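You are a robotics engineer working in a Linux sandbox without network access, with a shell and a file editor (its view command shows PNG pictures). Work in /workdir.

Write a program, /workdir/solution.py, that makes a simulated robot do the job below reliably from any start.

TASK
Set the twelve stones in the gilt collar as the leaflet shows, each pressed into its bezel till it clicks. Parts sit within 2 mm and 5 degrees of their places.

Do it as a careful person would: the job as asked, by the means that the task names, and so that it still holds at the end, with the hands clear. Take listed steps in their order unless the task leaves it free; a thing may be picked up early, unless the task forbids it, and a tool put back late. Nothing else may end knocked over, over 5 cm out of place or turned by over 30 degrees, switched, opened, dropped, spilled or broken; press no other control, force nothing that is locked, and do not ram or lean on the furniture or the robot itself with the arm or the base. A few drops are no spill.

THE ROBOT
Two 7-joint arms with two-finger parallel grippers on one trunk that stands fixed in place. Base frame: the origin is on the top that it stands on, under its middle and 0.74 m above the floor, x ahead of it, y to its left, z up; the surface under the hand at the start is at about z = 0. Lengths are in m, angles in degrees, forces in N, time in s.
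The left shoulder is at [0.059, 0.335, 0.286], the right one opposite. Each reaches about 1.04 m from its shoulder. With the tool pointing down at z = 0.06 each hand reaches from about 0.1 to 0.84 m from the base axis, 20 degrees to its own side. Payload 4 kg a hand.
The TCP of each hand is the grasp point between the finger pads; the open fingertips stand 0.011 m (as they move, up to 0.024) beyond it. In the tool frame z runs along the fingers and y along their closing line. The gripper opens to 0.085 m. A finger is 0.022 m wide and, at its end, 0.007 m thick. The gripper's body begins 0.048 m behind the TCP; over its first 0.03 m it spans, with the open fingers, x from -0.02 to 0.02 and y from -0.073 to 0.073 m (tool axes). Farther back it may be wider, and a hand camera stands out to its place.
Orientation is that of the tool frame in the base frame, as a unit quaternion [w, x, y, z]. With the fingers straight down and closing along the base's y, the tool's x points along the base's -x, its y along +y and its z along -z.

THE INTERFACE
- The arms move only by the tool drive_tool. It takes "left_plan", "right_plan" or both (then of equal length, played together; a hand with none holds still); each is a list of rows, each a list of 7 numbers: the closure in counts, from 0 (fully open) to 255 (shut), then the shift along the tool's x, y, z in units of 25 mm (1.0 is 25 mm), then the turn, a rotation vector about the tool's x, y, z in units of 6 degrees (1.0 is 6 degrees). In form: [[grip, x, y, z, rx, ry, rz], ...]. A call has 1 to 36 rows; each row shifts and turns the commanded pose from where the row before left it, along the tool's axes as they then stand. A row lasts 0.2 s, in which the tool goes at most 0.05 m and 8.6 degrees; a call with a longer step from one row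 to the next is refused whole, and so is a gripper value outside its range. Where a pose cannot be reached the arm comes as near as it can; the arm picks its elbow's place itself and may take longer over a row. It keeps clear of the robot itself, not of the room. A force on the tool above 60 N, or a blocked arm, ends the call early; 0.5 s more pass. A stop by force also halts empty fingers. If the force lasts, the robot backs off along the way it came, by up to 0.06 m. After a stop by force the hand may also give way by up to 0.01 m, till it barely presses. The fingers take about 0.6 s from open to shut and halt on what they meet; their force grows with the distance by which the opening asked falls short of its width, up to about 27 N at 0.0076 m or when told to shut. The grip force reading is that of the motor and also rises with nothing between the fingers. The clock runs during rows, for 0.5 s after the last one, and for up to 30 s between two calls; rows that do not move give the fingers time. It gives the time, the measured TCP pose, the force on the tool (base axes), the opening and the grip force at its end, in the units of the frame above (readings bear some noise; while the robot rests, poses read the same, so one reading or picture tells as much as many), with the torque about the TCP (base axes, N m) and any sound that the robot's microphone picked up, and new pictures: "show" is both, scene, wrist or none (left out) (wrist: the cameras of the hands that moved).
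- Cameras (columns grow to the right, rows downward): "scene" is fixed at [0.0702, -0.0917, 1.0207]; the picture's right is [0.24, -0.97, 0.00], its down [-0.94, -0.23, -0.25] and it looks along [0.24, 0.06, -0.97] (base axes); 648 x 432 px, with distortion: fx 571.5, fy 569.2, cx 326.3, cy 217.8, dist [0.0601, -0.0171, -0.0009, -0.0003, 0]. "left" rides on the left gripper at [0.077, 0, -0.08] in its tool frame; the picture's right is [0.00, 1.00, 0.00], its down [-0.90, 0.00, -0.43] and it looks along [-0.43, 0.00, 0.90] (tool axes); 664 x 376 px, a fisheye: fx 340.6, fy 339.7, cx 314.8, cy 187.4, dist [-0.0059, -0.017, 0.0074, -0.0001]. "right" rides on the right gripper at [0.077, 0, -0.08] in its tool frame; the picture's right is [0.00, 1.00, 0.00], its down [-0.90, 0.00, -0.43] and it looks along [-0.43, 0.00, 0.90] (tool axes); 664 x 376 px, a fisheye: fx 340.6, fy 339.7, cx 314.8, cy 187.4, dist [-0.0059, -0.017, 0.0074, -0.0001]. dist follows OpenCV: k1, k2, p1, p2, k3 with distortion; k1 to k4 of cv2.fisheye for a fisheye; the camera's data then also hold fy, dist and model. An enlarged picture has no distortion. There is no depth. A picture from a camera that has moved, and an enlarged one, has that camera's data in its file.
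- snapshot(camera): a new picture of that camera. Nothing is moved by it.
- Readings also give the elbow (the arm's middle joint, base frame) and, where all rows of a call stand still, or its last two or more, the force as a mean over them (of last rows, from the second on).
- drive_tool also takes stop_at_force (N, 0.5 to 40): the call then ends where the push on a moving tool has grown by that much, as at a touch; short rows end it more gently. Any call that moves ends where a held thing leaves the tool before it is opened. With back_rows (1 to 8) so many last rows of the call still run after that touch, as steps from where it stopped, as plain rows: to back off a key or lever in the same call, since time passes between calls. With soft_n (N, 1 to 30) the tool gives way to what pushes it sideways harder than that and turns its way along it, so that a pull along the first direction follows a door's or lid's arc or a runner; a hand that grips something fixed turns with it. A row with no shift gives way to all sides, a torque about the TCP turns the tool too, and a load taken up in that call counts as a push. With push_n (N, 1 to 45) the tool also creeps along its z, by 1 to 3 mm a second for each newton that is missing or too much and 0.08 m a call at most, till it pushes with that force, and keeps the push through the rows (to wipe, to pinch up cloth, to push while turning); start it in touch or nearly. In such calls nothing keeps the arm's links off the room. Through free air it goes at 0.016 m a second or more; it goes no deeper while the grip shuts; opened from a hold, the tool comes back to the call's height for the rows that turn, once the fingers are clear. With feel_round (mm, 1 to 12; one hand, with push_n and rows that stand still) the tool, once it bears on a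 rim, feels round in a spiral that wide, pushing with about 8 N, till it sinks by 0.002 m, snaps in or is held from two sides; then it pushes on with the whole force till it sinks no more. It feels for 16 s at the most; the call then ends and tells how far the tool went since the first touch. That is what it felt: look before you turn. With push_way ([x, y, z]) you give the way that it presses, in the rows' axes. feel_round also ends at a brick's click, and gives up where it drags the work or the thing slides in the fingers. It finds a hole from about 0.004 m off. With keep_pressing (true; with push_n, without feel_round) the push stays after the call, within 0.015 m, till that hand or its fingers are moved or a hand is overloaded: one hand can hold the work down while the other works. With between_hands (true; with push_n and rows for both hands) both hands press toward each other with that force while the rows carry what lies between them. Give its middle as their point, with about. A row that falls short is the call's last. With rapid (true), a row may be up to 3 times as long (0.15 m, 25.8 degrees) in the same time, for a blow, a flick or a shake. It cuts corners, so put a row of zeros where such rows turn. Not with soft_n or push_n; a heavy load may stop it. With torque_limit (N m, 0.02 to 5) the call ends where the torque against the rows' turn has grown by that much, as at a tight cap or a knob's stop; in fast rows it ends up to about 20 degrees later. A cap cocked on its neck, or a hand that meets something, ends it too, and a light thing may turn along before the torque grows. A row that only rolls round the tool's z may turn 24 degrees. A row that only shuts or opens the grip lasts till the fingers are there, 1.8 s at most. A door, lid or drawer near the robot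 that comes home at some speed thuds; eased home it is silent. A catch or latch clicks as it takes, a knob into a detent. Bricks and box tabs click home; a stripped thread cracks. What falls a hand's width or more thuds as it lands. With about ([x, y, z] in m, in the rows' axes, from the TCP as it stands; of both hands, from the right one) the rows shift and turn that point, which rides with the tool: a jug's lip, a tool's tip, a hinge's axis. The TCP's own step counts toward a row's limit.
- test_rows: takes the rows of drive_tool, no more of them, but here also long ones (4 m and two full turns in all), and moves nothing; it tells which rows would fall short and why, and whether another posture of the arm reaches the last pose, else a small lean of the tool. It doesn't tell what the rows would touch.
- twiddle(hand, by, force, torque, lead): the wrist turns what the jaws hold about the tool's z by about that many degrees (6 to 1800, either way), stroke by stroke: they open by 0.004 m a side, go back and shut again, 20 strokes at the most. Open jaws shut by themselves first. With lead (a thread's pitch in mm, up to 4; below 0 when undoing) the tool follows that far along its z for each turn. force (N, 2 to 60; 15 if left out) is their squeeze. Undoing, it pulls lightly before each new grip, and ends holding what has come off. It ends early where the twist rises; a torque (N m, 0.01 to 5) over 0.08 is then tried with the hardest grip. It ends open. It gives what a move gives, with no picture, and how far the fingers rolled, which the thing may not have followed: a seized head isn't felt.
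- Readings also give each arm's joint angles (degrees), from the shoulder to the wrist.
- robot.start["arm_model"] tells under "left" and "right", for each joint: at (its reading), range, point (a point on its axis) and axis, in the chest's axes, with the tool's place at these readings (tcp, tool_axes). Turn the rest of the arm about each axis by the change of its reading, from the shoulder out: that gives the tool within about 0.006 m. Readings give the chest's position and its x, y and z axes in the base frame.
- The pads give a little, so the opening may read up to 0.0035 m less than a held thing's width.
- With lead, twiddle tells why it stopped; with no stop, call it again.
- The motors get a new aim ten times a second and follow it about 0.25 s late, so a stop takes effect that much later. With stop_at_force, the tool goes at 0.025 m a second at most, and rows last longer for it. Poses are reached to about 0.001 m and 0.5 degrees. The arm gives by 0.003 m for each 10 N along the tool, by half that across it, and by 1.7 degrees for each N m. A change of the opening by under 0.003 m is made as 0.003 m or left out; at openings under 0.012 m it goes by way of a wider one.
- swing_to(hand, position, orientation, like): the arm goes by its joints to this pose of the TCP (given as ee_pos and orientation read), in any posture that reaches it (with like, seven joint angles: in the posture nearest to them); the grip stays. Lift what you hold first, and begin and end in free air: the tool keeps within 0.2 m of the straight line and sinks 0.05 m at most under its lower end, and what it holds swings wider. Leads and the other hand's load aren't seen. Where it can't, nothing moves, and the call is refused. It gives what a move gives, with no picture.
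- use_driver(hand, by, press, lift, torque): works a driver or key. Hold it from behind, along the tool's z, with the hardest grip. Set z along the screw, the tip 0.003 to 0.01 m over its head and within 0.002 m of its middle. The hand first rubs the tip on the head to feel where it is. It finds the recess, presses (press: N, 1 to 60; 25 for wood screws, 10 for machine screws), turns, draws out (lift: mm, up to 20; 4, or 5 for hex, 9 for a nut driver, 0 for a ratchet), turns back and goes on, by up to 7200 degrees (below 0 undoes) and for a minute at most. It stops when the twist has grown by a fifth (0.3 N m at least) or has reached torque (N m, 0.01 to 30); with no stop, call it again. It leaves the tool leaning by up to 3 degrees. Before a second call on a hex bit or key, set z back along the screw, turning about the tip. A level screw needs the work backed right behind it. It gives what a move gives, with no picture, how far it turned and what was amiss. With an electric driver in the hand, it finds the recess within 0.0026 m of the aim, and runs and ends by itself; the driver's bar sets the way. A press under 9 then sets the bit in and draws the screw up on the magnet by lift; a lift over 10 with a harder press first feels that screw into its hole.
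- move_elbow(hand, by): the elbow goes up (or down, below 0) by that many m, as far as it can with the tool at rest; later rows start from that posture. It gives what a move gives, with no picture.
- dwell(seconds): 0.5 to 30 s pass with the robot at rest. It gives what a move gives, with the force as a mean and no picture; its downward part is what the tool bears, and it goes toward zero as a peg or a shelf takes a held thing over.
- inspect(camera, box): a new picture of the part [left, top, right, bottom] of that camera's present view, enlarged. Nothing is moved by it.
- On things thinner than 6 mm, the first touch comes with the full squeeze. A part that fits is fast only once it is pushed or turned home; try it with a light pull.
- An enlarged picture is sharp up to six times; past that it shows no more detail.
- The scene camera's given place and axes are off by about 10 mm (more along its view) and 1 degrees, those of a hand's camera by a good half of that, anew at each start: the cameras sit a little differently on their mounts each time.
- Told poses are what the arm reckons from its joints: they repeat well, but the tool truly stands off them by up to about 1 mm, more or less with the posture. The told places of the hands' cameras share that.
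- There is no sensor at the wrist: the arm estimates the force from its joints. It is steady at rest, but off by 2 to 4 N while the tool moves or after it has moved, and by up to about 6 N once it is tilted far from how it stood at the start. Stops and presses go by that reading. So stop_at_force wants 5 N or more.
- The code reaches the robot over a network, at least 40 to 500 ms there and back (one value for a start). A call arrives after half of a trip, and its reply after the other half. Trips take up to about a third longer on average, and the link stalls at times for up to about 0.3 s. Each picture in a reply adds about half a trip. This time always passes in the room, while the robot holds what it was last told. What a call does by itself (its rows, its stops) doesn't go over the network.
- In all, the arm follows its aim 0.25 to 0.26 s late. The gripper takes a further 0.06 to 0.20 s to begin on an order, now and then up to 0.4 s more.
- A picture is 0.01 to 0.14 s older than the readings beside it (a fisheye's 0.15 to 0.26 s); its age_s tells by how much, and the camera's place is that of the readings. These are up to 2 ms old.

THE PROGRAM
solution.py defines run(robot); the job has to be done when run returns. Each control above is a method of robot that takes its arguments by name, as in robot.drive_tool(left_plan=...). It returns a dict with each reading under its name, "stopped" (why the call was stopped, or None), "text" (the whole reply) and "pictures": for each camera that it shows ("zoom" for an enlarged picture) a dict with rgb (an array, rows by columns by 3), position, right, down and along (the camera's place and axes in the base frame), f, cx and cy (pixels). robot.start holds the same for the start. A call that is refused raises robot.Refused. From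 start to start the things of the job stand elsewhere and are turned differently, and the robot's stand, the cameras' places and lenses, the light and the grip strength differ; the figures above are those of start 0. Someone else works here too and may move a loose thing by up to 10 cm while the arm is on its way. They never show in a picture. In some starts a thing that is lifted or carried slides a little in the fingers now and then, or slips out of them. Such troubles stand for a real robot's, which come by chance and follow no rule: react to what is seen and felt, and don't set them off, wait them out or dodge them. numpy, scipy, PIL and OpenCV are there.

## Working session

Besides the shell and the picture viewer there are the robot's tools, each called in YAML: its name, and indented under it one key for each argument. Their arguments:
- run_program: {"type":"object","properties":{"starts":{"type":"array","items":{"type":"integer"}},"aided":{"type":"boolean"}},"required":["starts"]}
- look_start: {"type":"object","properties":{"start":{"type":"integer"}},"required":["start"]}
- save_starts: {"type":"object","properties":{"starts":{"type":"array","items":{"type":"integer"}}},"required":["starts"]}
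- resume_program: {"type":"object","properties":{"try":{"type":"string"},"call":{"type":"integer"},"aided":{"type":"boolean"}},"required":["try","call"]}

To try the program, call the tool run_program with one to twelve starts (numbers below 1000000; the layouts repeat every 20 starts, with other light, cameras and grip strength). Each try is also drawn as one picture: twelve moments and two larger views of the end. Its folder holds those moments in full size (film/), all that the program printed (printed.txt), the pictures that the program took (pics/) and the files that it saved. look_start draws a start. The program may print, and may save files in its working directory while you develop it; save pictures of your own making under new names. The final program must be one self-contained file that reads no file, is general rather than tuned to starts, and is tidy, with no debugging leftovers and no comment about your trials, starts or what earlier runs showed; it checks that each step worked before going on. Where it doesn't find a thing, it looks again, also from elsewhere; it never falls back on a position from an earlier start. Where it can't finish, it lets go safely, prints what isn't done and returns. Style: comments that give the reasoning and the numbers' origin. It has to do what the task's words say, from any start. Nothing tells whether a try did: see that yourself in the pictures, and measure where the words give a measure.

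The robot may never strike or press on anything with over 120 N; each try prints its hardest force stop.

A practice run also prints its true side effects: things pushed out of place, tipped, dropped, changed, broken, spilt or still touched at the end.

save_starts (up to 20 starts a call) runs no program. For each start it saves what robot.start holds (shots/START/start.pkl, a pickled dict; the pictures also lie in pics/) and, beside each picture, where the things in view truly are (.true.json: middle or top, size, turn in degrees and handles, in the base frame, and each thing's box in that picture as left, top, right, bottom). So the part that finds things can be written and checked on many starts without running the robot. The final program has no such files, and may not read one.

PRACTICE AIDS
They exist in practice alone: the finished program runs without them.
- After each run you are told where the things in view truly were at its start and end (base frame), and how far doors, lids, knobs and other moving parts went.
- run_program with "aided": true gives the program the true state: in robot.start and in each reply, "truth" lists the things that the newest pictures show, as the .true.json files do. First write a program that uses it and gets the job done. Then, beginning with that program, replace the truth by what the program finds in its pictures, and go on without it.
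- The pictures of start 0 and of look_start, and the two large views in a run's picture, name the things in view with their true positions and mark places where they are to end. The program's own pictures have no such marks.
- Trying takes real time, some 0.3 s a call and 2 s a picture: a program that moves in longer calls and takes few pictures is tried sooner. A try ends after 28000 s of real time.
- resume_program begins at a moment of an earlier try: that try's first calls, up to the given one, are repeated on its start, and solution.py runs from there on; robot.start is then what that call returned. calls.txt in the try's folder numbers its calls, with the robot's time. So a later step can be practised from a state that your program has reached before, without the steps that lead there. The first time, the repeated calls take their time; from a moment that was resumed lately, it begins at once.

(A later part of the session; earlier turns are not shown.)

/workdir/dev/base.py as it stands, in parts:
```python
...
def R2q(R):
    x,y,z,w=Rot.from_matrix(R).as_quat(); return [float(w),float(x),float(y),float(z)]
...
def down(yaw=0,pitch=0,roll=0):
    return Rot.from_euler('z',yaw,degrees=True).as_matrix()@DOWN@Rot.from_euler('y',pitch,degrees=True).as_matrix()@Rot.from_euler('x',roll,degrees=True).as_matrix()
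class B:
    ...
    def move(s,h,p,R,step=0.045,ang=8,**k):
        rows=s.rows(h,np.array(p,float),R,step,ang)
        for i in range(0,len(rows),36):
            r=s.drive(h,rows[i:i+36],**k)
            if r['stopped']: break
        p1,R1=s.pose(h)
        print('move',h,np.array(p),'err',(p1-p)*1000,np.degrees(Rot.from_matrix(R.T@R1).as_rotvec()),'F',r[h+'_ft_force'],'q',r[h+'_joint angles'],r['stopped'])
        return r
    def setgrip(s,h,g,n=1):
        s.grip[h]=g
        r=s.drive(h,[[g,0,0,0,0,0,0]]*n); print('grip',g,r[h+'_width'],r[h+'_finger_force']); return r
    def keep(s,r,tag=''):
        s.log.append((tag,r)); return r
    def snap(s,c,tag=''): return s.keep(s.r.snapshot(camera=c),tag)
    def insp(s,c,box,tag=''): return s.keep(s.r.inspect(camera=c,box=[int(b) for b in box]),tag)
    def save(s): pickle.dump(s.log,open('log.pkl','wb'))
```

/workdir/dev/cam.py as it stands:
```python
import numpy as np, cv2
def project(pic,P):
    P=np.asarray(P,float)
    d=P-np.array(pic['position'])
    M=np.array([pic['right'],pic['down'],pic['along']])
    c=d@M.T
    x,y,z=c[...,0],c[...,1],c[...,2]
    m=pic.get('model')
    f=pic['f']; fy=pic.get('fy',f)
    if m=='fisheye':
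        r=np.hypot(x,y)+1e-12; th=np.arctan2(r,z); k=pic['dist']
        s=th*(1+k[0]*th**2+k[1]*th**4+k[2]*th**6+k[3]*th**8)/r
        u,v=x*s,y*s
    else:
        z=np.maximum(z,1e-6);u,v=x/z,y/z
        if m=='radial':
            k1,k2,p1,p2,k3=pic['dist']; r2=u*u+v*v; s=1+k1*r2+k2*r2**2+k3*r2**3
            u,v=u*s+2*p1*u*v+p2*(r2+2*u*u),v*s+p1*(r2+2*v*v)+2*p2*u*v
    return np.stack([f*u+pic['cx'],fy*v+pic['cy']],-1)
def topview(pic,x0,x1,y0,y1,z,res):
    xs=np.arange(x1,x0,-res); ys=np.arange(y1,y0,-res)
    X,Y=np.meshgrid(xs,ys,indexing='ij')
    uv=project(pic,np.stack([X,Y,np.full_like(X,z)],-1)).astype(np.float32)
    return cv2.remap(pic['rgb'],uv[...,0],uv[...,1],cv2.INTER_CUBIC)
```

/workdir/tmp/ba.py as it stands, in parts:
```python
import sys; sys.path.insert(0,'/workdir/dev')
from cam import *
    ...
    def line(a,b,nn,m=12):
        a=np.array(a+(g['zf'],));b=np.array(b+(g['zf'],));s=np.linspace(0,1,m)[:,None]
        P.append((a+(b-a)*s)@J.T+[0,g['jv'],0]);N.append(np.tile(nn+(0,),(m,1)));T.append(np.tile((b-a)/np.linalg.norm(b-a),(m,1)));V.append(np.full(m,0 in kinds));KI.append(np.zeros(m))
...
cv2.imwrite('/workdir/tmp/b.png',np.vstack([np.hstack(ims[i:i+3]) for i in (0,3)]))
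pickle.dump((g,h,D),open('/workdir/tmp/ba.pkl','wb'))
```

```bash
cd /workdir; cat runs/005_start0/printed.txt | cut -c1-900
```

```text
move left [0.35 0.4  0.3 ] err [0.1 0.  0.4] [ 0.2292 -0.1146 -0.1146] F [0.9, -0.7, -0.2] q [-90.1, 15.2, -90.8, 106.6, 15.7, 74.1, 174.9] None
move right [ 0.373 -0.195  0.09 ] err [-0.8  0.2 -0.1] [0.1146 0.     0.1146] F [1.3, 3.1, 1.1] q [-20.9, 45.0, -67.0, 122.4, 55.4, 52.3, 100.2] None
move right [ 0.373 -0.195  0.05 ] err [ 0.3 -0.4 -0.5] [0.     0.     0.1146] F [1.9, 2.1, -0.4] q [-17.1, 48.8, -60.5, 124.2, 62.7, 47.5, 94.9] None
move right [ 0.373 -0.195  0.029] err [0.1 0.3 0.4] [0.     0.     0.1146] F [1.2, 1.0, -1.1] q [-15.0, 50.7, -57.3, 125.0, 66.8, 45.1, 91.6] None
move right [ 0.373 -0.195  0.029] err [ 0.5 -0.2  0.7] [ 0.     -0.1146 -0.4584] F [1.9, 0.5, -1.2] q [-15.1, 50.7, -57.4, 125.0, 66.9, 45.1, 92.1] None
grip 255 0.0208 27.0
(11.3, [0.3734, -0.1952, 0.0294], [1.6, 0.6, -0.7], 0.0208, 27.0, None, [])
move right [ 0.373 -0.195  0.075] err [-0.4  0.   0.1] [ 0.     -0.2292  0.1146] F [1.7, 1.3, 0.7] q [-19.2, 45.8, -64.1, 123.3, 57.7, 49.9, 98.5] None
move right [ 0.3043 -0.07    0.075 ] err [0.64 0.83 0.  ] [0.0438 0.1058 0.0282] F [0.9, 1.3, -0.7] q [10.7, 40.3, -52.0, 120.2, 47.9, 43.2, 41.1] None
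move right [ 0.3043 -0.07    0.056 ] err [-1.06 -0.87  0.  ] [-0.1241  0.2995 -0.0776] F [0.2, 1.5, -1.9] q [12.5, 41.9, -49.0, 121.6, 51.1, 40.0, 38.5] None
move right [ 0.3043 -0.07    0.056 ] err [ 0.74 -0.07  0.2 ] [ 0.062  -0.1497  0.0282] F [0.1, 1.4, -1.9] q [12.9, 42.0, -48.9, 121.0, 50.9, 40.7, 38.6] None
move right [ 0.3043 -0.07    0.056 ] err [ 0.64 -0.27  0.1 ] [ 0.2117 -0.0877  0.0282] F [0.2, 1.4, -1.8] q [12.9, 42.0, -48.9, 121.1, 50.9, 40.7, 38.6] None
move right [ 0.3043 -0.07    0.044 ] err [-0.46  0.23  5.7 ] [ 0.2117 -0.0877  0.0282] F [0.5, 2.6, -0.4] q [13.8, 42.6, -47.8, 121.4, 52.0, 39.7, 37.5] stopped in row 9 (right hand): the force on the tool changed by as much as was asked; the commanded pose now lies on the row's line, as far along as the tool got
(22.0, [0.3038, -0.0698, 0.0497], [0.5, 2.6, -0.4], 0.0208, 27.1, "stopped in row 9 (right hand): the force on the tool changed by as much as was asked; the commanded pose now lies on the row's line, as far along as the tool got", [])
8 (25.5, [0.304, -0.0696, 0.0495], [-0.4, 1.2, 7.7], 0.0208, 26.9, None, [])
15 (28.3, [0.3039, -0.0697, 0.0484], [-0.9, -0.6, 15.8], 0.0208, 26.5, None, [('heard', 'snap')])
25 (31.2, [0.3039, -0.0696, 0.0483], [-2.0, -2.3, 26.0], 0.0208, 26.9, None, [])
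35 (34.1, [0.3038, -0.0696, 0.047], [-2.8, -3.8, 34.3], 0.0208, 26.9, None, [])
45 (36.9, [0.3038, -0.0696, 0.047], [-3.7, -5.6, 44.8], 0.0208, 26.7, None, [])
grip 168 0.0296 0.1
move right [ 0.3043 -0.07    0.08  ] err [  0.44   0.43 -16.9 ] [0.1315 0.3176 0.2838] F [0.4, 0.9, -1.1] q [12.0, 41.2, -49.7, 120.8, 49.2, 41.2, 39.9] None
[{'name': 'blue stone', 'centre': [0.304, -0.07, 0.027], 'size': [0.021, 0.021, 0.016], 'yaw': 133.0, 'tilt': 0, 'foot_top_z': [0.019, 0.035]}, {'name': 'gilt collar', 'centre': [0.333, -0.009, 0.019], 'size': [0.21, 0.213, 0.008], 'yaw': -90.0, 'tilt': 0, 'foot_top_z': [0.015, 0.023]}]
move right [ 0.328 -0.184  0.09 ] err [-0.5 -0.8 -0.9] [-0.2292  0.     -0.2292] F [-0.1, 1.8, -0.5] q [-17.9, 41.4, -67.2, 128.8, 55.2, 47.7, 93.6] None
move right [ 0.328 -0.184  0.05 ] err [ 0.3  0.6 -0.1] [0.     0.1146 0.2292] F [0.5, 1.9, 1.2] q [-12.6, 45.7, -60.1, 130.5, 64.2, 43.5, 85.6] None
move right [ 0.328 -0.184  0.029] err [-0.3 -0.1 -0.3] [0.     0.1146 0.1146] F [2.5, 2.6, 1.1] q [-10.1, 47.9, -56.0, 131.5, 69.7, 40.9, 81.3] None
move right [ 0.328 -0.184  0.029] err [0.8 0.  0.1] [0.     0.     0.2292] F [2.4, 3.6, 1.1] q [-10.2, 47.9, -56.0, 131.4, 69.5, 41.0, 81.5] None
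grip 255 0.0148 26.5
(50.3, [0.3285, -0.1841, 0.0293], [1.9, 3.1, 1.4], 0.0148, 26.5, None, [])
move right [ 0.328 -0.184  0.075] err [-0.6 -1.   0.3] [-0.1146  0.      0.1146] F [1.2, 1.4, 0.2] q [-15.8, 42.7, -64.4, 129.5, 58.1, 46.1, 90.7] None
move right [ 0.2724 -0.0824  0.075 ] err [ 0.53  0.85 -1.1 ] [ 0.2556 -0.0182  0.0776] F [1.9, 0.8, -1.0] q [4.2, 49.6, -70.2, 125.4, 62.3, 54.4, 111.8] None
move right [ 0.2724 -0.0824  0.056 ] err [-0.97  0.15  0.2 ] [ 0.2555 -0.0182  0.2273] F [1.3, 3.1, 1.0] q [5.8, 51.1, -67.4, 126.7, 65.8, 52.2, 108.8] None
move right [ 0.2724 -0.0824  0.056 ] err [ 1.13 -0.15 -0.3 ] [-0.4491  0.186  -0.2838] F [1.6, 1.4, -0.2] q [4.7, 51.7, -67.7, 126.3, 65.6, 52.2, 110.5] None
move right [ 0.2724 -0.0824  0.056 ] err [-0.27 -0.15  0.1 ] [ 0.2556 -0.0182  0.3332] F [2.3, 1.3, -0.1] q [5.7, 51.1, -67.3, 126.7, 65.8, 52.2, 108.9] None
move right [ 0.2724 -0.0824  0.044 ] err [-0.07 -0.45  5.6 ] [ 0.2556 -0.0182 -0.2838] F [2.0, 1.8, -0.2] q [6.0, 52.4, -67.1, 126.9, 67.6, 52.4, 108.0] stopped in row 11 (right hand): the force on the tool changed by as much as was asked; the commanded pose now lies on the row's line, as far along as the tool got
(61.4, [0.2723, -0.0829, 0.0496], [2.0, 1.8, -0.2], 0.0148, 26.9, "stopped in row 11 (right hand): the force on the tool changed by as much as was asked; the commanded pose now lies on the row's line, as far along as the tool got", [])
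8 (64.8, [0.2723, -0.0827, 0.0494], [1.3, 0.3, 7.8], 0.0148, 27.2, None, [])
15 (67.7, [0.272, -0.0829, 0.0483], [1.1, -0.7, 15.7], 0.0148, 26.3, None, [('heard', 'snap')])
25 (70.5, [0.272, -0.0828, 0.0479], [0.6, -2.6, 26.6], 0.0148, 26.9, None, [])
35 (73.4, [0.2721, -0.0826, 0.0474], [0.6, -3.8, 34.9], 0.0148, 27.0, None, [])
45 (76.3, [0.2721, -0.0826, 0.0473], [0.2, -5.6, 45.8], 0.0148, 27.5, None, [])
grip 186 0.0228 0.1
move right [ 0.2724 -0.0824  0.08  ] err [ -0.07  -0.35 -16.8 ] [-0.4675 -0.0696 -0.178 ] F [0.6, 0.3, 0.1] q [4.3, 50.9, -69.0, 126.4, 64.6, 52.9, 110.7] None
[{'name': 'blue stone', 'centre': [0.305, -0.07, 0.027], 'size': [0.021, 0.021, 0.016], 'yaw': 133.0, 'tilt': 0, 'foot_top_z': [0.019, 0.035]}, {'name': 'white stone', 'centre': [0.272, -0.083, 0.026], 'size': [0.015, 0.015, 0.014], 'yaw': -106.0, 'tilt': 0, 'foot_top_z': [0.019, 0.034]}, {'name': 'gilt collar', 'centre': [0.333, -0.009, 0.019], 'size': [0.21, 0.213, 0.008], 'yaw': -89.0, 'tilt': 0, 'foot_top_z': [0.015, 0.023]}]
move right [ 0.476 -0.336  0.09 ] err [-1.   0.5  1. ] [0.1146 0.2292 0.1146] F [-0.3, 2.8, -0.7] q [-40.2, 51.2, -65.5, 108.2, 55.0, 60.1, 130.3] None
move right [ 0.476 -0.336  0.05 ] err [ 0.7 -1.3 -0.1] [-0.1146 -0.2292  0.1146] F [0.7, -0.3, 0.2] q [-38.7, 55.0, -61.7, 110.2, 60.8, 55.6, 126.6] None
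move right [ 0.476 -0.336  0.029] err [-0.2  0.2 -0.8] [-0.1146 -0.1146  0.1146] F [1.1, 0.2, -0.1] q [-37.3, 56.8, -59.2, 111.0, 63.6, 53.3, 124.5] None
move right [ 0.476 -0.336  0.029] err [-0.1  0.3  0.3] [0.     0.3438 0.1146] F [1.8, 0.8, -0.6] q [-37.2, 56.9, -59.3, 110.5, 62.9, 54.0, 125.0] None
grip 255 0.0248 26.7
(92.2, [0.4759, -0.3358, 0.0293], [2.5, 1.3, -0.6], 0.0248, 26.7, None, [])
move right [ 0.476 -0.336  0.075] err [-0.6 -0.1 -0.9] [-0.2292  0.3438 -0.3438] F [2.0, 2.1, -0.6] q [-39.7, 52.8, -63.9, 109.0, 57.0, 58.1, 129.6] None
move right [ 0.2876 -0.0447  0.075 ] err [ 0.48  0.36 -1.6 ] [-0.2291 -0.3968  0.1006] F [1.5, 0.5, -0.9] q [41.8, 30.1, -13.2, 119.8, 13.6, 31.4, 55.0] None
move right [ 0.2876 -0.0447  0.056 ] err [ 0.48  0.16 -0.4 ] [-0.0992  0.0573  0.0015] F [1.1, 0.5, 0.0] q [41.8, 32.5, -12.7, 120.8, 14.4, 28.0, 54.7] None
move right [ 0.2876 -0.0447  0.056 ] err [ 0.58  0.16 -0.1 ] [-0.0992  0.0573  0.0015] F [1.0, 0.6, 0.0] q [41.8, 32.4, -12.7, 120.8, 14.4, 28.0, 54.7] None
move right [ 0.2876 -0.0447  0.056 ] err [-0.62 -0.14  1.1 ] [-0.1985  0.1146  0.0015] F [1.0, 0.9, 0.1] q [41.8, 32.2, -12.8, 120.9, 14.3, 28.1, 54.6] None
move right [ 0.2876 -0.0447  0.044 ] err [-1.12 -0.44  5.7 ] [-0.0992  0.0573  0.0015] F [0.0, 1.0, 1.5] q [42.2, 33.2, -12.3, 121.3, 14.8, 26.8, 54.1] stopped in row 12 (right hand): the force on the tool changed by as much as was asked; the commanded pose now lies on the row's line, as far along as the tool got
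(105.1, [0.2865, -0.0451, 0.0497], [0.0, 1.0, 1.5], 0.0248, 26.6, "stopped in row 12 (right hand): the force on the tool changed by as much as was asked; the commanded pose now lies on the row's line, as far along as the tool got", [])
8 (108.5, [0.2864, -0.045, 0.0495], [-0.6, -0.1, 8.3], 0.0248, 26.3, None, [])
15 (111.4, [0.2864, -0.045, 0.0493], [-1.7, -1.2, 15.7], 0.0248, 26.8, None, [])
25 (114.3, [0.2863, -0.045, 0.0482], [-5.1, -3.0, 26.5], 0.0248, 26.8, None, [('heard', 'snap')])
35 (117.1, [0.2862, -0.045, 0.0472], [-6.0, -3.7, 34.2], 0.0248, 27.0, None, [])
45 (120.0, [0.2862, -0.0449, 0.0467], [-7.7, -6.0, 46.9], 0.0248, 26.7, None, [])
grip 156 0.0328 0.1
move right [ 0.2876 -0.0447  0.08  ] err [  0.78  -0.04 -18.1 ] [0.0573 0.0992 0.0015] F [0.6, 1.5, 0.4] q [40.9, 31.8, -13.8, 120.3, 14.6, 29.4, 54.5] None
[{'name': 'red stone', 'centre': [0.287, -0.046, 0.028], 'size': [0.025, 0.025, 0.017], 'yaw': -83.0, 'tilt': 0, 'foot_top_z': [0.019, 0.036]}, {'name': 'blue stone', 'centre': [0.305, -0.071, 0.027], 'size': [0.021, 0.021, 0.016], 'yaw': 134.0, 'tilt': 0, 'foot_top_z': [0.019, 0.035]}, {'name': 'white stone', 'centre': [0.273, -0.084, 0.026], 'size': [0.015, 0.015, 0.014], 'yaw': -106.0, 'tilt': 0, 'foot_top_z': [0.019, 0.034]}, {'name': 'gilt collar', 'centre': [0.334, -0.01, 0.019], 'size': [0.21, 0.213, 0.008], 'yaw': -89.0, 'tilt': 0, 'foot_top_z': [0.015, 0.023]}]
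{'stopped': None, 'text': 'right hand would fall short: row 2, 3 (row 2: joint 4 at its end (1 is at the shoulder); short by 0.005 m and 1.0 degrees; no clear posture reaches the last pose from here; it does with the tool turned by [-11.0, 11.0, 0.0] degrees about the base axes)', 'right hand would fall short': 'row 2, 3 (row 2: joint 4 at its end (1 is at the shoulder); short by 0.005 m and 1.0 degrees; no clear posture reaches the last pose from here; it does with the tool turned by [-11.0, 11.0, 0.0] degrees about the base axes)', 'truth': [{'name': 'teal stone', 'centre': [0.297, -0.332, 0.009], 'size': [0.03, 0.03, 0.018], 'yaw': -15.0, 'tilt': 0, 'foot_top_z': [0.0, 0.018]}, {'name': 'red stone', 'centre': [0.287, -0.046, 0.028], 'size': [0.025, 0.025, 0.017], 'yaw': -83.0, 'tilt': 0, 'foot_top_z': [0.019, 0.036]}, {'name': 'blue stone', 'centre': [0.169, 0.156, 0.008], 'size': [0.
{'stopped': None, 'text': 'every row is in reach', 'every row is in reach': '', 'truth': [{'name': 'teal stone', 'centre': [0.297, -0.332, 0.009], 'size': [0.03, 0.03, 0.018], 'yaw': -15.0, 'tilt': 0, 'foot_top_z': [0.0, 0.018]}, {'name': 'red stone', 'centre': [0.287, -0.046, 0.028], 'size': [0.025, 0.025, 0.017], 'yaw': -83.0, 'tilt': 0, 'foot_top_z': [0.019, 0.036]}, {'name': 'blue stone', 'centre': [0.169, 0.156, 0.008], 'size': [0.021, 0.021, 0.016], 'yaw': 24.0, 'tilt': 0, 'foot_top_z': [0.0, 0.016]}, {'name': 'green stone', 'centre': [0.323, 0.287, 0.008], 'size': [0.018, 0.018, 0.015], 'yaw': 3.0, 'tilt': 0, 'foot_top_z': [0.0, 0.015]}, {'name': 'red stone', 'centre': [0.185, -0.155, 0.009], 'size': [0.025, 0.025, 0.017], 'yaw': 129.0, 'tilt': 0, 'foot_top_z': [0.0, 0.017]}, {'name': 'blue stone', 'centre': [0.305, -0.071, 0.027], 'size': [0.021, 0.021, 0.016], 'yaw': 134.0, 'til
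{'stopped': None, 'text': 'every row is in reach', 'every row is in reach': '', 'truth': [{'name': 'teal stone', 'centre': [0.297, -0.332, 0.009], 'size': [0.03, 0.03, 0.018], 'yaw': -15.0, 'tilt': 0, 'foot_top_z': [0.0, 0.018]}, {'name': 'red stone', 'centre': [0.287, -0.046, 0.028], 'size': [0.025, 0.025, 0.017], 'yaw': -83.0, 'tilt': 0, 'foot_top_z': [0.019, 0.036]}, {'name': 'blue stone', 'centre': [0.169, 0.156, 0.008], 'size': [0.021, 0.021, 0.016], 'yaw': 24.0, 'tilt': 0, 'foot_top_z': [0.0, 0.016]}, {'name': 'green stone', 'centre': [0.323, 0.287, 0.008], 'size': [0.018, 0.018, 0.015], 'yaw': 3.0, 'tilt': 0, 'foot_top_z': [0.0, 0.015]}, {'name': 'red stone', 'centre': [0.185, -0.155, 0.009], 'size': [0.025, 0.025, 0.017], 'yaw': 129.0, 'tilt': 0, 'foot_top_z': [0.0, 0.017]}, {'name': 'blue stone', 'centre': [0.305, -0.071, 0.027], 'size': [0.021, 0.021, 0.016], 'yaw': 134.0, 'til
{'stopped': None, 'text': 'every row is in reach', 'every row is in reach': '', 'truth': [{'name': 'teal stone', 'centre': [0.297, -0.332, 0.009], 'size': [0.03, 0.03, 0.018], 'yaw': -15.0, 'tilt': 0, 'foot_top_z': [0.0, 0.018]}, {'name': 'red stone', 'centre': [0.287, -0.046, 0.028], 'size': [0.025, 0.025, 0.017], 'yaw': -83.0, 'tilt': 0, 'foot_top_z': [0.019, 0.036]}, {'name': 'blue stone', 'centre': [0.169, 0.156, 0.008], 'size': [0.021, 0.021, 0.016], 'yaw': 24.0, 'tilt': 0, 'foot_top_z': [0.0, 0.016]}, {'name': 'green stone', 'centre': [0.323, 0.287, 0.008], 'size': [0.018, 0.018, 0.015], 'yaw': 3.0, 'tilt': 0, 'foot_top_z': [0.0, 0.015]}, {'name': 'red stone', 'centre': [0.185, -0.155, 0.009], 'size': [0.025, 0.025, 0.017], 'yaw': 129.0, 'tilt': 0, 'foot_top_z': [0.0, 0.017]}, {'name': 'blue stone', 'centre': [0.305, -0.071, 0.027], 'size': [0.021, 0.021, 0.016], 'yaw': 134.0, 'til
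```

```bash
cd /workdir; cat > tmp/a.py <<'E'
import pickle,cv2,numpy as np
L=pickle.load(open('/workdir/runs/005_start0/log.pkl','rb'))
Z=[cv2.resize(r['pictures']['zoom']['rgb'][:,:,::-1],(330,330),interpolation=cv2.INTER_AREA) for t,r in L if t]
cv2.imwrite('/workdir/tmp/b.png',np.vstack([np.hstack(Z[i:i+6]) for i in (0,6,12)]))
E
python3 tmp/a.py; grep -o "^{'stopped[^}]*'truth'" runs/005_start0/printed.txt | cut -c1-300
```

```text
{'stopped': None, 'text': 'right hand would fall short: row 2, 3 (row 2: joint 4 at its end (1 is at the shoulder); short by 0.005 m and 1.0 degrees; no clear posture reaches the last pose from here; it does with the tool turned by [-11.0, 11.0, 0.0] degrees about the base axes)', 'right hand would 
{'stopped': None, 'text': 'every row is in reach', 'every row is in reach': '', 'truth'
{'stopped': None, 'text': 'every row is in reach', 'every row is in reach': '', 'truth'
{'stopped': None, 'text': 'every row is in reach', 'every row is in reach': '', 'truth'
```

View /workdir/tmp/b.png

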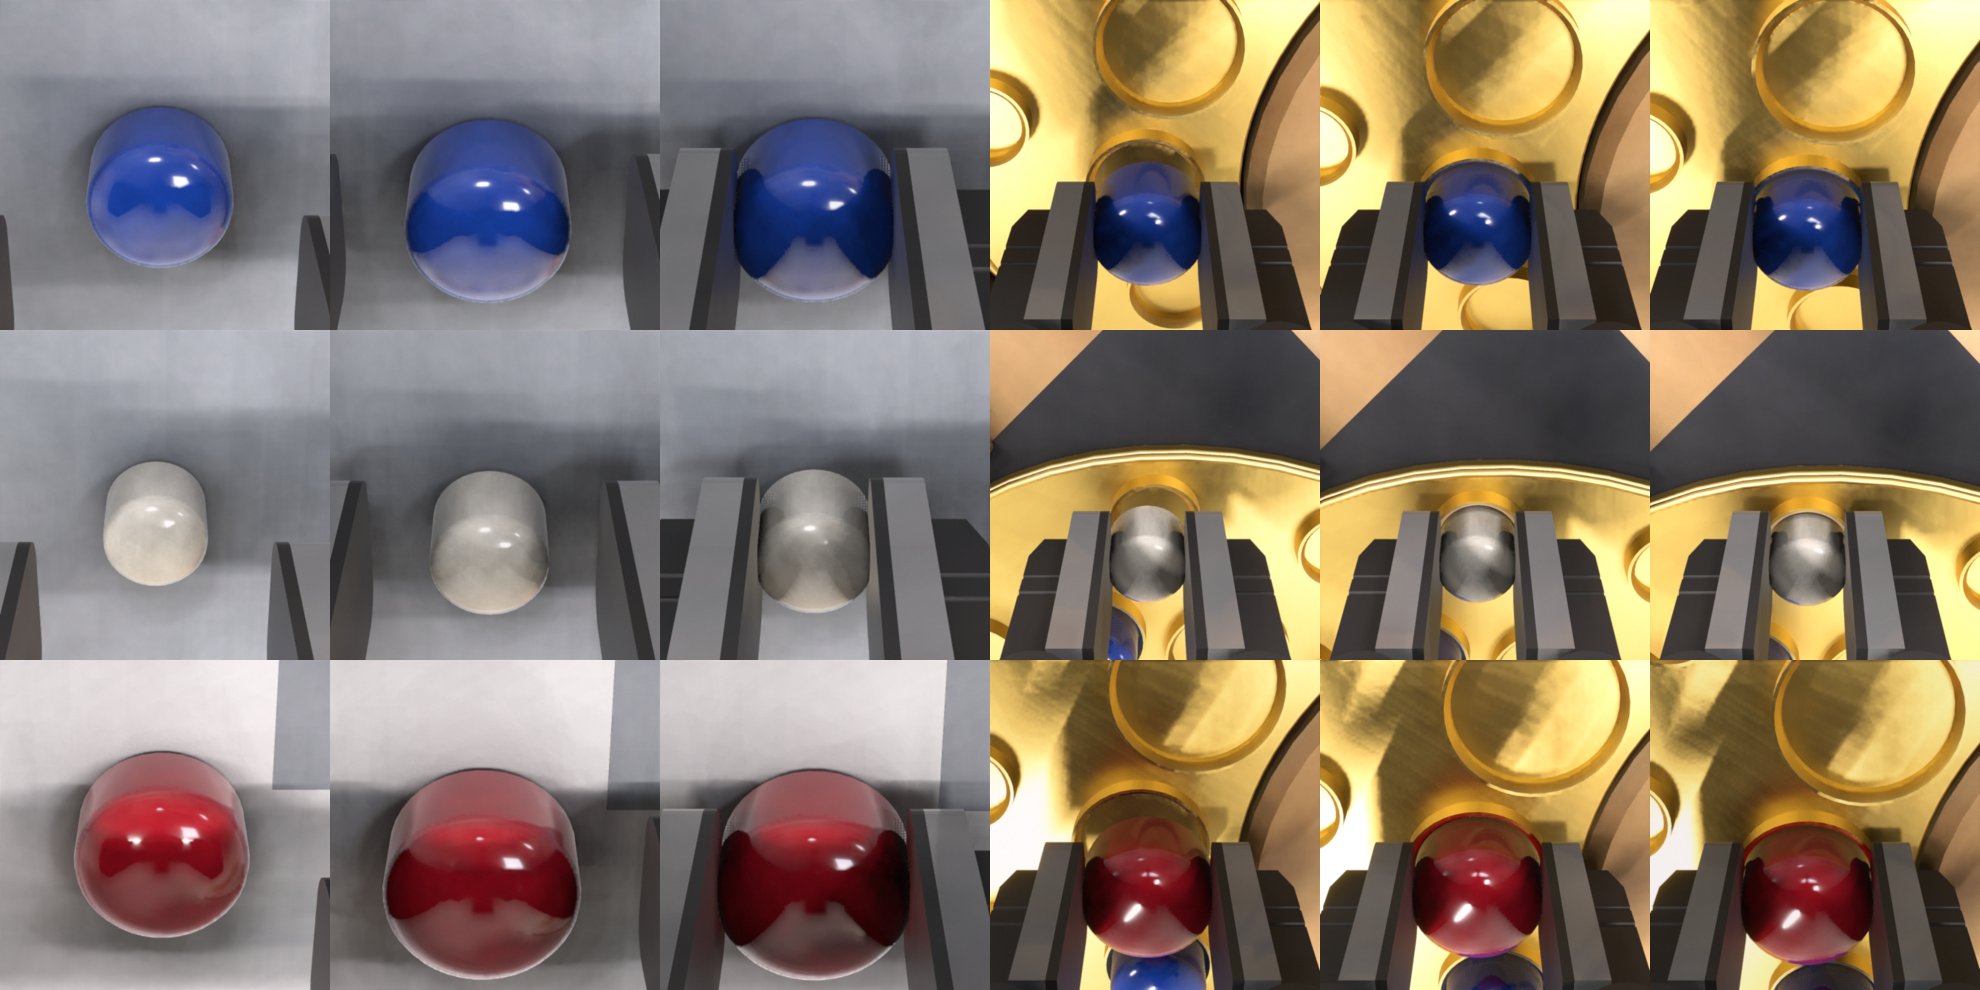

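```bash
cd /workdir; cat > tmp/kin.py <<'E'
import pickle,re,numpy as np
from scipy.spatial.transform import Rotation as Rot
np.set_printoptions(precision=1, suppress=True, linewidth=160)
d=pickle.load(open('/workdir/shots/0/start.pkl','rb'))
m=d['arm_model']['right']; at=np.radians(m['at']); pts=np.array(m['point'])+[0,0,0.2859]; ax=np.array(m['axis']); ax/=np.linalg.norm(ax,axis=1)[:,None]
def fk(q):
    R=np.eye(3);t=np.zeros(3);P=[];A=[]
    for i in range(7):
        P.append(R@pts[i]+t);A.append(R@ax[i])
        r=Rot.from_rotvec(A[-1]*(q[i]-at[i])).as_matrix(); R=r@R; t=r@(t-P[-1])+P[-1]
    return R@(np.array(m['tcp'])+[0,0,0.2859])+t,R@np.array(m['tool_axes']).T,np.array(P),np.array(A)
def follow(q,p1,R1,W):
    p0,R0,_,_=fk(q); rv=Rot.from_matrix(R1@R0.T).as_rotvec()
    for s in np.linspace(0,1,40)[1:]:
        p,R,P,A=fk(q); J=np.vstack([np.cross(A,p-P).T,A.T])
        e=np.r_[p0+(p1-p0)*s-p,Rot.from_matrix(Rot.from_rotvec(rv*s).as_matrix()@R0@R.T).as_rotvec()]
        q=q+W*(J.T@np.linalg.solve((J*W)@J.T+1e-5*np.eye(6),e))
    return q
if __name__=='__main__':
  for f in ('004','005'):
    Q=[np.radians(eval(x)) for x in re.findall(r'move right.* q (\[[^\]]*\])',open(f'/workdir/runs/{f}_start0/printed.txt').read())]
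    Q=[at]+Q
    for a,b in list(zip(Q,Q[1:]))[:32]:
        if abs(a-b).max()<0.05: continue
        p,R,P,_=fk(b); q=follow(a,p,R,np.ones(7)); print(np.degrees(b),np.degrees(q-b),((fk(q)[2][3]-P[3])*1000).round())
  for s in range(20):
    d=pickle.load(open(f'/workdir/shots/{s}/start.pkl','rb')); print(s,d['left_joint angles'],d['left_elbow'],d['right_joint angles'],d['right_elbow'])
E
python3 tmp/kin.py
```

```text
[  5.3  55.3 -69.9  75.1  27.7  91.2 109.6] [ 0.  -0.1  0.2  0.  -0.1 -0.1  0.1] [-0.  0.  0.]
[  8.9  34.4 -70.9 104.2  35.4  67.3  89. ] [-0.2  0.3 -0.5 -0.   0.4  0.2 -0.4] [ 2. -0. -1.]
[  9.   50.4 -77.   91.9  42.5  85.5 133.7] [-0.1  0.3 -0.4 -0.   0.3  0.2 -0.3] [ 1. -0. -1.]
[ 30.4  61.  -74.3  73.   54.  110.2 171.8] [ 0.  -0.1  0.2 -0.  -0.1 -0.1  0.1] [-1. -0.  1.]
[ -0.4  57.4 -90.4 107.1  58.9  81.  165.6] [ 0.  0. -0.  0.  0.  0. -0.] [ 0.  0. -0.]
[  12.6   79.4 -115.1  102.    74.1  117.3  175.5] [ -6.3 -20.7  23.2  -0.2 -13.3 -26.5  12.4] [-50. -49. 141.]
[ 11.2  63.4 -98.7  92.6  59.8 106.2 162. ] [  3.3   9.9 -12.3   0.1   7.   12.2  -7.3] [ 23.  27. -68.]
[  3.3  52.1 -85.1  93.4  42.4  83.8  87.8] [-0.   0.3 -0.3 -0.   0.3  0.2 -0.3] [ 1. -0. -2.]
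[  0.   44.6 -75.6  99.8  36.9  66.6  51.3] [-0.   0.1 -0.1 -0.   0.1  0.  -0.1] [ 0. -0. -0.]
[  0.1  38.2 -70.  103.3  33.6  58.3  29.6] [ 0.1 -0.3  0.4  0.  -0.4 -0.2  0.4] [-2.  1.  1.]
[  3.4  71.1 -78.2  94.3  46.1  77.1  92.4] [ 0.1 -0.3  0.5  0.  -0.4 -0.3  0.3] [-1.  0.  2.]
[ 11.7  73.1 -76.3  81.2  45.2  81.2  95.2] [-0.1  0.3 -0.5 -0.   0.4  0.3 -0.3] [ 1. -0. -2.]
[ -5.5  70.4 -78.8  98.4  46.1  78.3  96.8] [ 0.  -0.1  0.1  0.  -0.1 -0.1  0.1] [-0.  0.  1.]
[ 26.6  46.7 -66.8 122.7  70.9  62.7  44.1] [-0.2  0.3 -0.4  0.   0.2  0.4 -0.2] [ 2. -0. -2.]
[-14.9  68.6 -94.5 133.   78.9  65.1 150.4] [ -0.7  -8.4   7.3  -0.   -2.7 -10.9   3.4] [-28.   4.  55.]
[ 24.8  67.5 -73.8  96.2  58.4  95.9 156.7] [-0.1  0.2 -0.3  0.   0.2  0.3 -0.2] [ 1. -0. -2.]
[ 39.9  72.3 -70.8  70.4  59.9 103.3 164.9] [ 0. -0.  0.  0. -0. -0.  0.] [-0. -0.  0.]
[ -2.8  45.1 -70.8 122.6  54.6  54.9  80.1] [-0.1  0.1 -0.2  0.   0.1  0.1 -0.1] [ 1. -0. -1.]
[-15.9  40.9 -71.  141.   63.9  43.8  74.6] [ 0.1 -0.3  0.3  0.  -0.2 -0.3  0.2] [-1.  1.  1.]
[ -6.8  48.  -58.5 143.8  83.   39.8  58.5] [-0.2  0.2 -0.4 -0.   0.   0.4 -0.1] [ 1. -1. -1.]
[-15.8  40.3 -69.9 140.6  62.6  43.1  77.1] [-0.3  0.7 -0.9 -0.   0.5  0.8 -0.7] [ 3. -3. -3.]
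[-16.6  52.6 -86.1 145.   68.5  58.1  59.6] [  2.9 -14.8  15.5   0.1  -5.4 -17.9  11.9] [-70.  36.  75.]
[ -3.6  55.1 -81.5 134.2  68.   61.1  57.7] [-0.1  0.6 -0.5 -0.   0.2  0.7 -0.4] [ 2. -1. -3.]
[ -0.6  59.3 -75.7 136.1  76.2  59.1  52.1] [ 0.1 -0.3  0.3  0.  -0.1 -0.4  0.1] [-1.  0.  2.]
[ -4.2  55.  -81.8 134.7  68.3  60.6  58.1] [-0.   0.4 -0.4 -0.   0.2  0.5 -0.2] [ 2. -0. -2.]
[ 10.6  58.3 -77.4 120.3  66.2  65.   58. ] [ 0.  -0.2  0.2  0.  -0.1 -0.2  0.1] [-1.  0.  1.]
[ 12.3  60.9 -73.1 121.9  71.5  61.8  54.8] [-0.1  0.3 -0.3 -0.   0.2  0.4 -0.2] [ 1. -0. -2.]
[ 10.4  57.5 -77.  120.9  66.3  63.9  58.5] [-0.1  0.3 -0.3 -0.   0.2  0.4 -0.2] [ 1. -0. -2.]
[  6.   62.5 -75.2 104.9  65.9  70.1  76.9] [-0.   0.1 -0.1  0.   0.1  0.1 -0. ] [ 0. -0. -0.]
[-20.9  45.  -67.  122.4  55.4  52.3 100.2] [-0.  0. -0.  0. -0.  0.  0.] [-0. -0. -0.]
[-17.1  48.8 -60.5 124.2  62.7  47.5  94.9] [-0.1  0.1 -0.2 -0.   0.1  0.2 -0.1] [ 0. -1. -1.]
[-15.   50.7 -57.3 125.   66.8  45.1  91.6] [-0.1  0.1 -0.1 -0.   0.1  0.1 -0.1] [ 0. -0. -0.]
[-19.2  45.8 -64.1 123.3  57.7  49.9  98.5] [-0.1  0.2 -0.3 -0.   0.2  0.2 -0.2] [ 1. -1. -1.]
[ 10.7  40.3 -52.  120.2  47.9  43.2  41.1] [ 0.3 -0.3  0.6  0.  -0.5 -0.3  0.4] [-2.  1.  1.]
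[ 12.5  41.9 -49.  121.6  51.1  40.   38.5] [-0.1  0.1 -0.1 -0.   0.1  0.1 -0.1] [ 0. -0. -0.]
[-17.9  41.4 -67.2 128.8  55.2  47.7  93.6] [-0.2  0.3 -0.4 -0.   0.3  0.4 -0.4] [ 1. -1. -2.]
[-12.6  45.7 -60.1 130.5  64.2  43.5  85.6] [ 0.3 -0.4  0.6  0.  -0.4 -0.5  0.4] [-2.  2.  2.]
[-10.1  47.9 -56.  131.5  69.7  40.9  81.3] [-0.1  0.1 -0.2 -0.   0.1  0.1 -0.1] [ 0. -1. -1.]
[-15.8  42.7 -64.4 129.5  58.1  46.1  90.7] [-0.1  0.2 -0.3 -0.   0.2  0.2 -0.2] [ 1. -1. -1.]
[  4.2  49.6 -70.2 125.4  62.3  54.4 111.8] [-0.1  0.3 -0.4 -0.   0.2  0.3 -0.2] [ 1. -1. -2.]
[  5.8  51.1 -67.4 126.7  65.8  52.2 108.8] [-0.   0.1 -0.1 -0.   0.   0.1 -0. ] [ 0. -0. -0.]
[  4.3  50.9 -69.  126.4  64.6  52.9 110.7] [-0.2  0.4 -0.4 -0.   0.3  0.5 -0.3] [ 2. -1. -2.]
[-40.2  51.2 -65.5 108.2  55.   60.1 130.3] [-0.2  0.3 -0.5  0.   0.4  0.4 -0.3] [ 0. -2. -2.]
[-38.7  55.  -61.7 110.2  60.8  55.6 126.6] [ 0.2 -0.3  0.4  0.  -0.3 -0.4  0.3] [-0.  2.  2.]
[-39.7  52.8 -63.9 109.   57.   58.1 129.6] [-0.1  0.2 -0.3 -0.   0.2  0.2 -0.2] [ 0. -1. -1.]
[ 41.8  30.1 -13.2 119.8  13.6  31.4  55. ] [-22.5   8.5 -33.1  -0.8  30.5   9.8 -29.8] [ 87. -57. -33.]
[ 41.8  32.5 -12.7 120.8  14.4  28.   54.7] [ 0.1 -0.   0.1  0.  -0.1 -0.   0.1] [-0.  0.  0.]
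0 [-10.9, 13.9, -38.5, 95.8, 9.0, 73.4, 150.5] [0.154, 0.355, 0.695] [-38.8, 40.2, -82.4, 92.6, 40.1, 83.1, 132.9] [0.2612, -0.505, 0.611]
1 [38.9, 19.0, -6.0, 89.8, 2.1, 71.2, 134.8] [0.1699, 0.2492, 0.6839] [113.0, -37.6, 75.3, 96.4, 36.3, 93.8, 141.3] [0.1679, -0.5582, 0.6231]
2 [18.9, 28.1, 56.6, 89.0, -23.9, 75.9, -139.5] [0.2539, 0.272, 0.655] [47.7, 23.6, -0.5, 80.1, 0.2, 76.3, 131.8] [0.1771, -0.2091, 0.6709]
3 [10.3, 24.2, -29.9, 86.2, 12.4, 73.0, 138.4] [0.2281, 0.3061, 0.6711] [19.1, 36.4, 51.9, 77.6, -28.3, 79.3, -147.7] [0.302, -0.254, 0.6221]
4 [-23.8, 20.2, -64.1, 85.1, 18.1, 86.0, 139.8] [0.184, 0.3949, 0.6833] [-18.0, 32.6, -56.1, 83.7, 27.2, 78.1, 140.5] [0.2691, -0.4061, 0.6431]
5 [-29.1, 23.3, -55.7, 84.2, 19.2, 82.6, 153.0] [0.1972, 0.4161, 0.6741] [-4.9, 20.3, -42.8, 87.8, 14.0, 77.4, 140.9] [0.201, -0.349, 0.6823]
6 [6.7, 21.5, -30.4, 87.8, 10.9, 73.8, 141.6] [0.2111, 0.319, 0.6791] [-27.6, 27.2, -53.9, 93.9, 23.0, 70.8, 148.9] [0.223, -0.4241, 0.662]
7 [-4.4, 18.1, -36.1, 96.3, 11.3, 69.3, 145.7] [0.186, 0.346, 0.687] [-6.6, 18.9, -44.1, 84.2, 13.1, 82.1, 142.1] [0.1911, -0.3518, 0.6849]
8 [24.3, 11.5, -17.1, 87.2, 3.4, 81.9, 138.4] [0.137, 0.3008, 0.699] [112.6, -32.6, 67.8, 104.0, 29.9, 89.5, 131.2] [0.1539, -0.531, 0.644]
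9 [18.6, 37.2, -25.2, 55.4, 14.9, 90.1, 140.9] [0.3008, 0.2548, 0.622] [-49.5, 38.0, -90.5, 92.8, 38.0, 88.0, 137.4] [0.2158, -0.531, 0.621]
10 [-12.9, 26.3, 32.1, 76.9, -13.8, 80.6, -135.6] [0.2428, 0.3792, 0.661] [47.5, 20.6, 1.7, 76.8, -0.7, 82.5, 134.1] [0.1642, -0.224, 0.6801]
11 [-30.9, 39.5, -75.1, 90.0, 38.6, 80.6, 132.5] [0.2809, 0.4741, 0.6141] [-10.1, 20.0, -46.3, 92.6, 14.9, 73.8, 141.3] [0.1959, -0.362, 0.683]
12 [-39.0, 32.7, -72.2, 94.3, 31.9, 76.8, 141.7] [0.2271, 0.4768, 0.643] [-22.1, 18.8, -58.5, 90.3, 16.2, 79.9, 142.1] [0.177, -0.387, 0.686]
13 [7.3, 21.3, -30.9, 84.7, 11.0, 77.0, 141.1] [0.2089, 0.317, 0.679] [-44.0, 31.4, -81.9, 84.7, 31.0, 90.3, 143.6] [0.2059, -0.486, 0.648]
14 [-36.9, 28.3, -71.2, 83.5, 26.7, 87.0, 146.5] [0.2099, 0.454, 0.659] [-0.6, 19.7, -35.6, 91.5, 11.8, 72.7, 143.0] [0.1979, -0.3379, 0.6832]
15 [18.1, 26.4, -23.7, 82.7, 10.8, 73.1, 137.3] [0.2379, 0.2779, 0.6639] [119.4, -42.1, 77.2, 99.1, 40.8, 91.6, 134.9] [0.2049, -0.5672, 0.6019]
16 [-0.1, 17.0, -34.0, 84.9, 9.5, 81.1, 145.7] [0.179, 0.3369, 0.689] [-36.3, 36.1, -74.3, 93.1, 35.4, 78.3, 137.3] [0.25, -0.4821, 0.6299]
17 [-42.4, 33.5, -77.0, 94.0, 33.3, 79.4, 141.1] [0.2209, 0.4912, 0.64] [-0.5, 22.2, -37.7, 92.8, 14.1, 69.9, 139.8] [0.215, -0.3378, 0.677]
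18 [-51.3, 37.8, -90.8, 94.7, 38.1, 86.9, 137.9] [0.2089, 0.5352, 0.6221] [13.8, 25.1, -28.1, 82.3, 12.0, 75.5, 137.4] [0.232, -0.294, 0.6679]
19 [6.3, 19.5, -29.6, 85.3, 9.7, 77.8, 143.4] [0.197, 0.3211, 0.683] [36.4, 30.7, 60.5, 90.9, -27.5, 74.6, -151.9] [0.2421, -0.2059, 0.645]
```

```bash
cd /workdir; cat > dev/e4.py <<'E'
CAM=np.array([0.077,0,-0.08])
def camat(pos,yaw,pitch):
    R=down(yaw,pitch); return np.array(pos)-R@CAM,R
def swing(b,h,p,R,like=None):
    try:
        k={} if like is None else {'like':like}
        r=b.r.swing_to(hand=h,position=[float(x) for x in p],orientation=R2q(R),**k); b.last=r
        print('swing',p,r[h+'_ee_pos'],r[h+'_joint angles'],r['time_s'],r['stopped']); return True
    except b.r.Refused as e: print('refused',p,e); return False
def run(robot):
    b=B(robot); h='right'
    b.move('left',[0.35,0.4,0.3],down())
    for pos,yaw,pitch in [((0.30,-0.094,0.33),0,-25),((0.30,-0.2,0.45),-20,-25),((0.36,0.1,0.42),-20,-10),((0.25,-0.25,0.35),-45,-30),
                          ((0.35,-0.0,0.30),180,-20),((0.30,-0.0,0.14),180,-50),((0.08,-0.02,0.45),-90,25),((0.12,0.12,0.25),-120,-10)]:
        if swing(b,h,*camat(pos,yaw,pitch)):
            b.snap(h,'full'); b.insp(h,[315-170,187-170,315+170,187+170],'z')
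    swing(b,h,*camat((0.35,-0.25,0.35),90,-64))
    b.move('left',[0.35,0.1,0.25],down())
    b.keep(b.last,'state'); b.insp(h,[315-170,187-170,315+170,187+170],'g')
    b.move('left',[0.35,0.1,0.25],down(-90))
    b.keep(b.last,'state'); b.insp(h,[315-170,187-170,315+170,187+170],'g')
    b.setgrip('left',140); b.keep(b.last,'state'); b.insp(h,[315-170,187-170,315+170,187+170],'g')
    b.move('left',[0.35,0.1,0.25],down(-180))
    b.keep(b.last,'state'); b.insp(h,[315-170,187-170,315+170,187+170],'g')
    b.save()
E
cat dev/base.py dev/e4.py > solution.py
```

```text
(no output)
```

run_program:
  starts: [0]
  aided: true

```text
start 0: the program ran to its end; ended at 56 s after 34 calls; force stops 0; side effects: none; picture: runs/006_start0/film.png
truly, at the start (base frame, m): teal stone middle [0.297, -0.332, 0.009], turned -15.0 degrees; red stone middle [0.476, -0.336, 0.009], turned -23.0 degrees; blue stone middle [0.169, 0.156, 0.008], turned 24.0 degrees; green stone middle [0.323, 0.287, 0.008], turned 3.0 degrees; red stone middle [0.185, -0.155, 0.009], turned 129.0 degrees; blue stone middle [0.373, -0.195, 0.008], turned 179.0 degrees; green stone middle [0.305, 0.164, 0.008], turned -36.0 degrees; white stone middle [0.24, 0.247, 0.007], turned 58.0 degrees; white stone middle [0.498, 0.165, 0.007], turned -138.0 degrees; white stone middle [0.328, -0.184, 0.007], turned -151.0 degrees; white stone middle [0.177, -0.291, 0.007], turned 1.0 degrees; white stone middle [0.471, 0.119, 0.007], turned -5.0 degrees; leaflet middle [0.598, -0.094, 0.133], turned -91.0 degrees; scrap tray middle [0.34, -0.49, 0.012], turned -90.0 degrees; green bead stock jar middle [0.63, 0.37, 0.054], turned -94.0 degrees; gilt collar middle [0.333, -0.01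, 0.019], turned -90.0 degrees
truly, at the end (base frame, m): teal stone middle [0.297, -0.332, 0.009], turned -15.0 degrees; red stone middle [0.476, -0.336, 0.009], turned -23.0 degrees; blue stone middle [0.169, 0.156, 0.008], turned 24.0 degrees; green stone middle [0.323, 0.287, 0.008], turned 3.0 degrees; red stone middle [0.185, -0.155, 0.009], turned 129.0 degrees; blue stone middle [0.373, -0.195, 0.008], turned 179.0 degrees; green stone middle [0.305, 0.164, 0.008], turned -36.0 degrees; white stone middle [0.24, 0.247, 0.007], turned 58.0 degrees; white stone middle [0.498, 0.165, 0.007], turned -138.0 degrees; white stone middle [0.328, -0.184, 0.007], turned -151.0 degrees; white stone middle [0.177, -0.291, 0.007], turned 1.0 degrees; white stone middle [0.471, 0.119, 0.007], turned -5.0 degrees; gilt collar middle [0.333, -0.01, 0.019], turned -90.0 degrees; leaflet middle [0.598, -0.094, 0.133], turned -91.0 degrees; green bead stock jar middle [0.63, 0.37, 0.054], turned -94.0 degrees
move left [0.35 0.4  0.3 ] err [ 0.7 -0.1  0.5] [ 0.2292 -0.2292 -0.1146] F [1.1, -0.9, -0.3] q [-89.9, 15.2, -90.6, 106.5, 15.7, 74.1, 174.8] None
swing [ 0.4036 -0.094   0.29  ] [0.4037, -0.0935, 0.2903] [-7.2, 12.6, -64.7, 109.1, 39.1, 56.9, 105.2] 5.4 None
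swing [ 0.3973 -0.2354  0.41  ] [0.3973, -0.2355, 0.4099] [-14.8, -9.7, -38.0, 99.3, 11.9, 70.2, 134.0] 9.0 None
swing [0.4443 0.0693 0.3546] [0.4444, 0.0697, 0.3539] [43.1, 32.9, -17.2, 55.1, 19.0, 91.0, 103.2] 13.7 None
swing [ 0.3254 -0.3254  0.3192] [0.3253, -0.3256, 0.3191] [32.3, -14.2, -2.4, 123.9, 31.4, 67.6, 88.8] 18.9 None
swing [0.2503 0.     0.2512] [0.2503, -0.0002, 0.2515] [72.0, 24.0, 34.7, 94.0, -25.7, 83.4, -30.5] 27.0 None
swing [0.1892 0.     0.1476] [0.1886, 0.0004, 0.1473] [54.2, 44.9, 19.4, 97.0, -39.1, 89.1, -16.0] 30.1 None
swing [ 0.08  -0.056  0.345] [0.0795, -0.0558, 0.3453] [82.8, -23.3, 0.9, 121.8, -3.9, 56.7, 9.5] 35.3 None
swing [0.0751 0.0423 0.1846] [0.0747, 0.0427, 0.1842] [81.8, 23.5, -3.2, 102.2, -3.3, 63.7, -23.0] 39.5 None
swing [ 0.35   -0.1443  0.3841] [0.3498, -0.1442, 0.3848] [16.6, 6.8, 38.5, 120.0, -60.0, 92.8, -47.8] 44.5 None
move left [0.35 0.1  0.25] err [-1.7 -0.5 -0.2] [-0.1146  0.1146  0.2292] F [0.2, 1.1, 0.0] q [-8.8, 24.1, -65.2, 102.7, 23.4, 68.6, 116.7] None
move left [0.35 0.1  0.25] err [ 0.   0.1 -0.5] [0.081 0.081 0.   ] F [-0.5, 2.1, 0.0] q [-12.2, 52.5, -101.4, 102.4, 50.9, 91.3, 175.4] None
grip 140 0.0388 0.1
move left [0.35 0.1  0.25] err [-0.8  0.4 -0.6] [ -0.1223  -0.1223 -71.0353] F [0.5, 0.3, 0.0] q [-1.2, 73.8, -124.2, 103.0, 63.7, 117.4, 175.4] None
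```

```bash
cd /workdir; cat > tmp/a.py <<'E'
import sys; sys.path.insert(0,'/workdir/dev')
from cam import *
import pickle
from scipy.spatial.transform import Rotation as Rot
L=pickle.load(open('/workdir/runs/006_start0/log.pkl','rb'))
H=pickle.load(open('/workdir/tmp/ba.pkl','rb'))[1]
def corr(pic,*ds):
    M=np.array([pic['right'],pic['down'],pic['along']]).T; p=np.array(pic['position'])
    for d in ds:
        p=p+M@d[:3]*1e-3; M=M@Rot.from_rotvec(d[3:]*1e-3*3).as_matrix()
    q=dict(pic); q['position']=p; q['right'],q['down'],q['along']=M.T; return q
Z=[corr(r['pictures']['zoom'],H) for t,r in L if t=='z']
if __name__=='__main__':
  ims=[p['rgb'][:,:,::-1] for p in Z]
  cv2.imwrite('/workdir/tmp/a.png',np.vstack([np.hstack([cv2.resize(i,(500,500),interpolation=cv2.INTER_AREA) for i in ims[k:k+4]]) for k in (0,4)]))
  # gripper: rectify on the plane through the left tool's axis that faces the camera
  out=[]
  for (t,s),(t2,r) in zip(L,L[1:]):
    if t2=='g':
        p=corr(r['pictures']['zoom'],H); c=np.array(s['left_ee_pos'])
        X,Zz=np.meshgrid(np.arange(-0.12,0.12,0.0005),np.arange(0.34,-0.04,-0.0005))
        uv=project(p,c+np.stack([X,0*X,Zz],-1)).astype(np.float32)
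        im=cv2.remap(p['rgb'][:,:,::-1],uv[...,0],uv[...,1],cv2.INTER_CUBIC)
        im=(255*(im/255.)**0.6).astype(np.uint8)
        for k in range(0,760,40): cv2.line(im,(0,k),(480,k),(0,0,255),1); cv2.putText(im,str(340-k//2),(0,k-2),0,0.4,(255,0,0))
        for k in range(0,480,40): cv2.line(im,(k,0),(k,760),(0,0,255),1); cv2.putText(im,str(k//2-120),(k,755),0,0.4,(255,0,0))
        out.append(im)
  cv2.imwrite('/workdir/tmp/b.png',np.hstack(out))
E
python3 tmp/a.py
```

```text
(no output)
```

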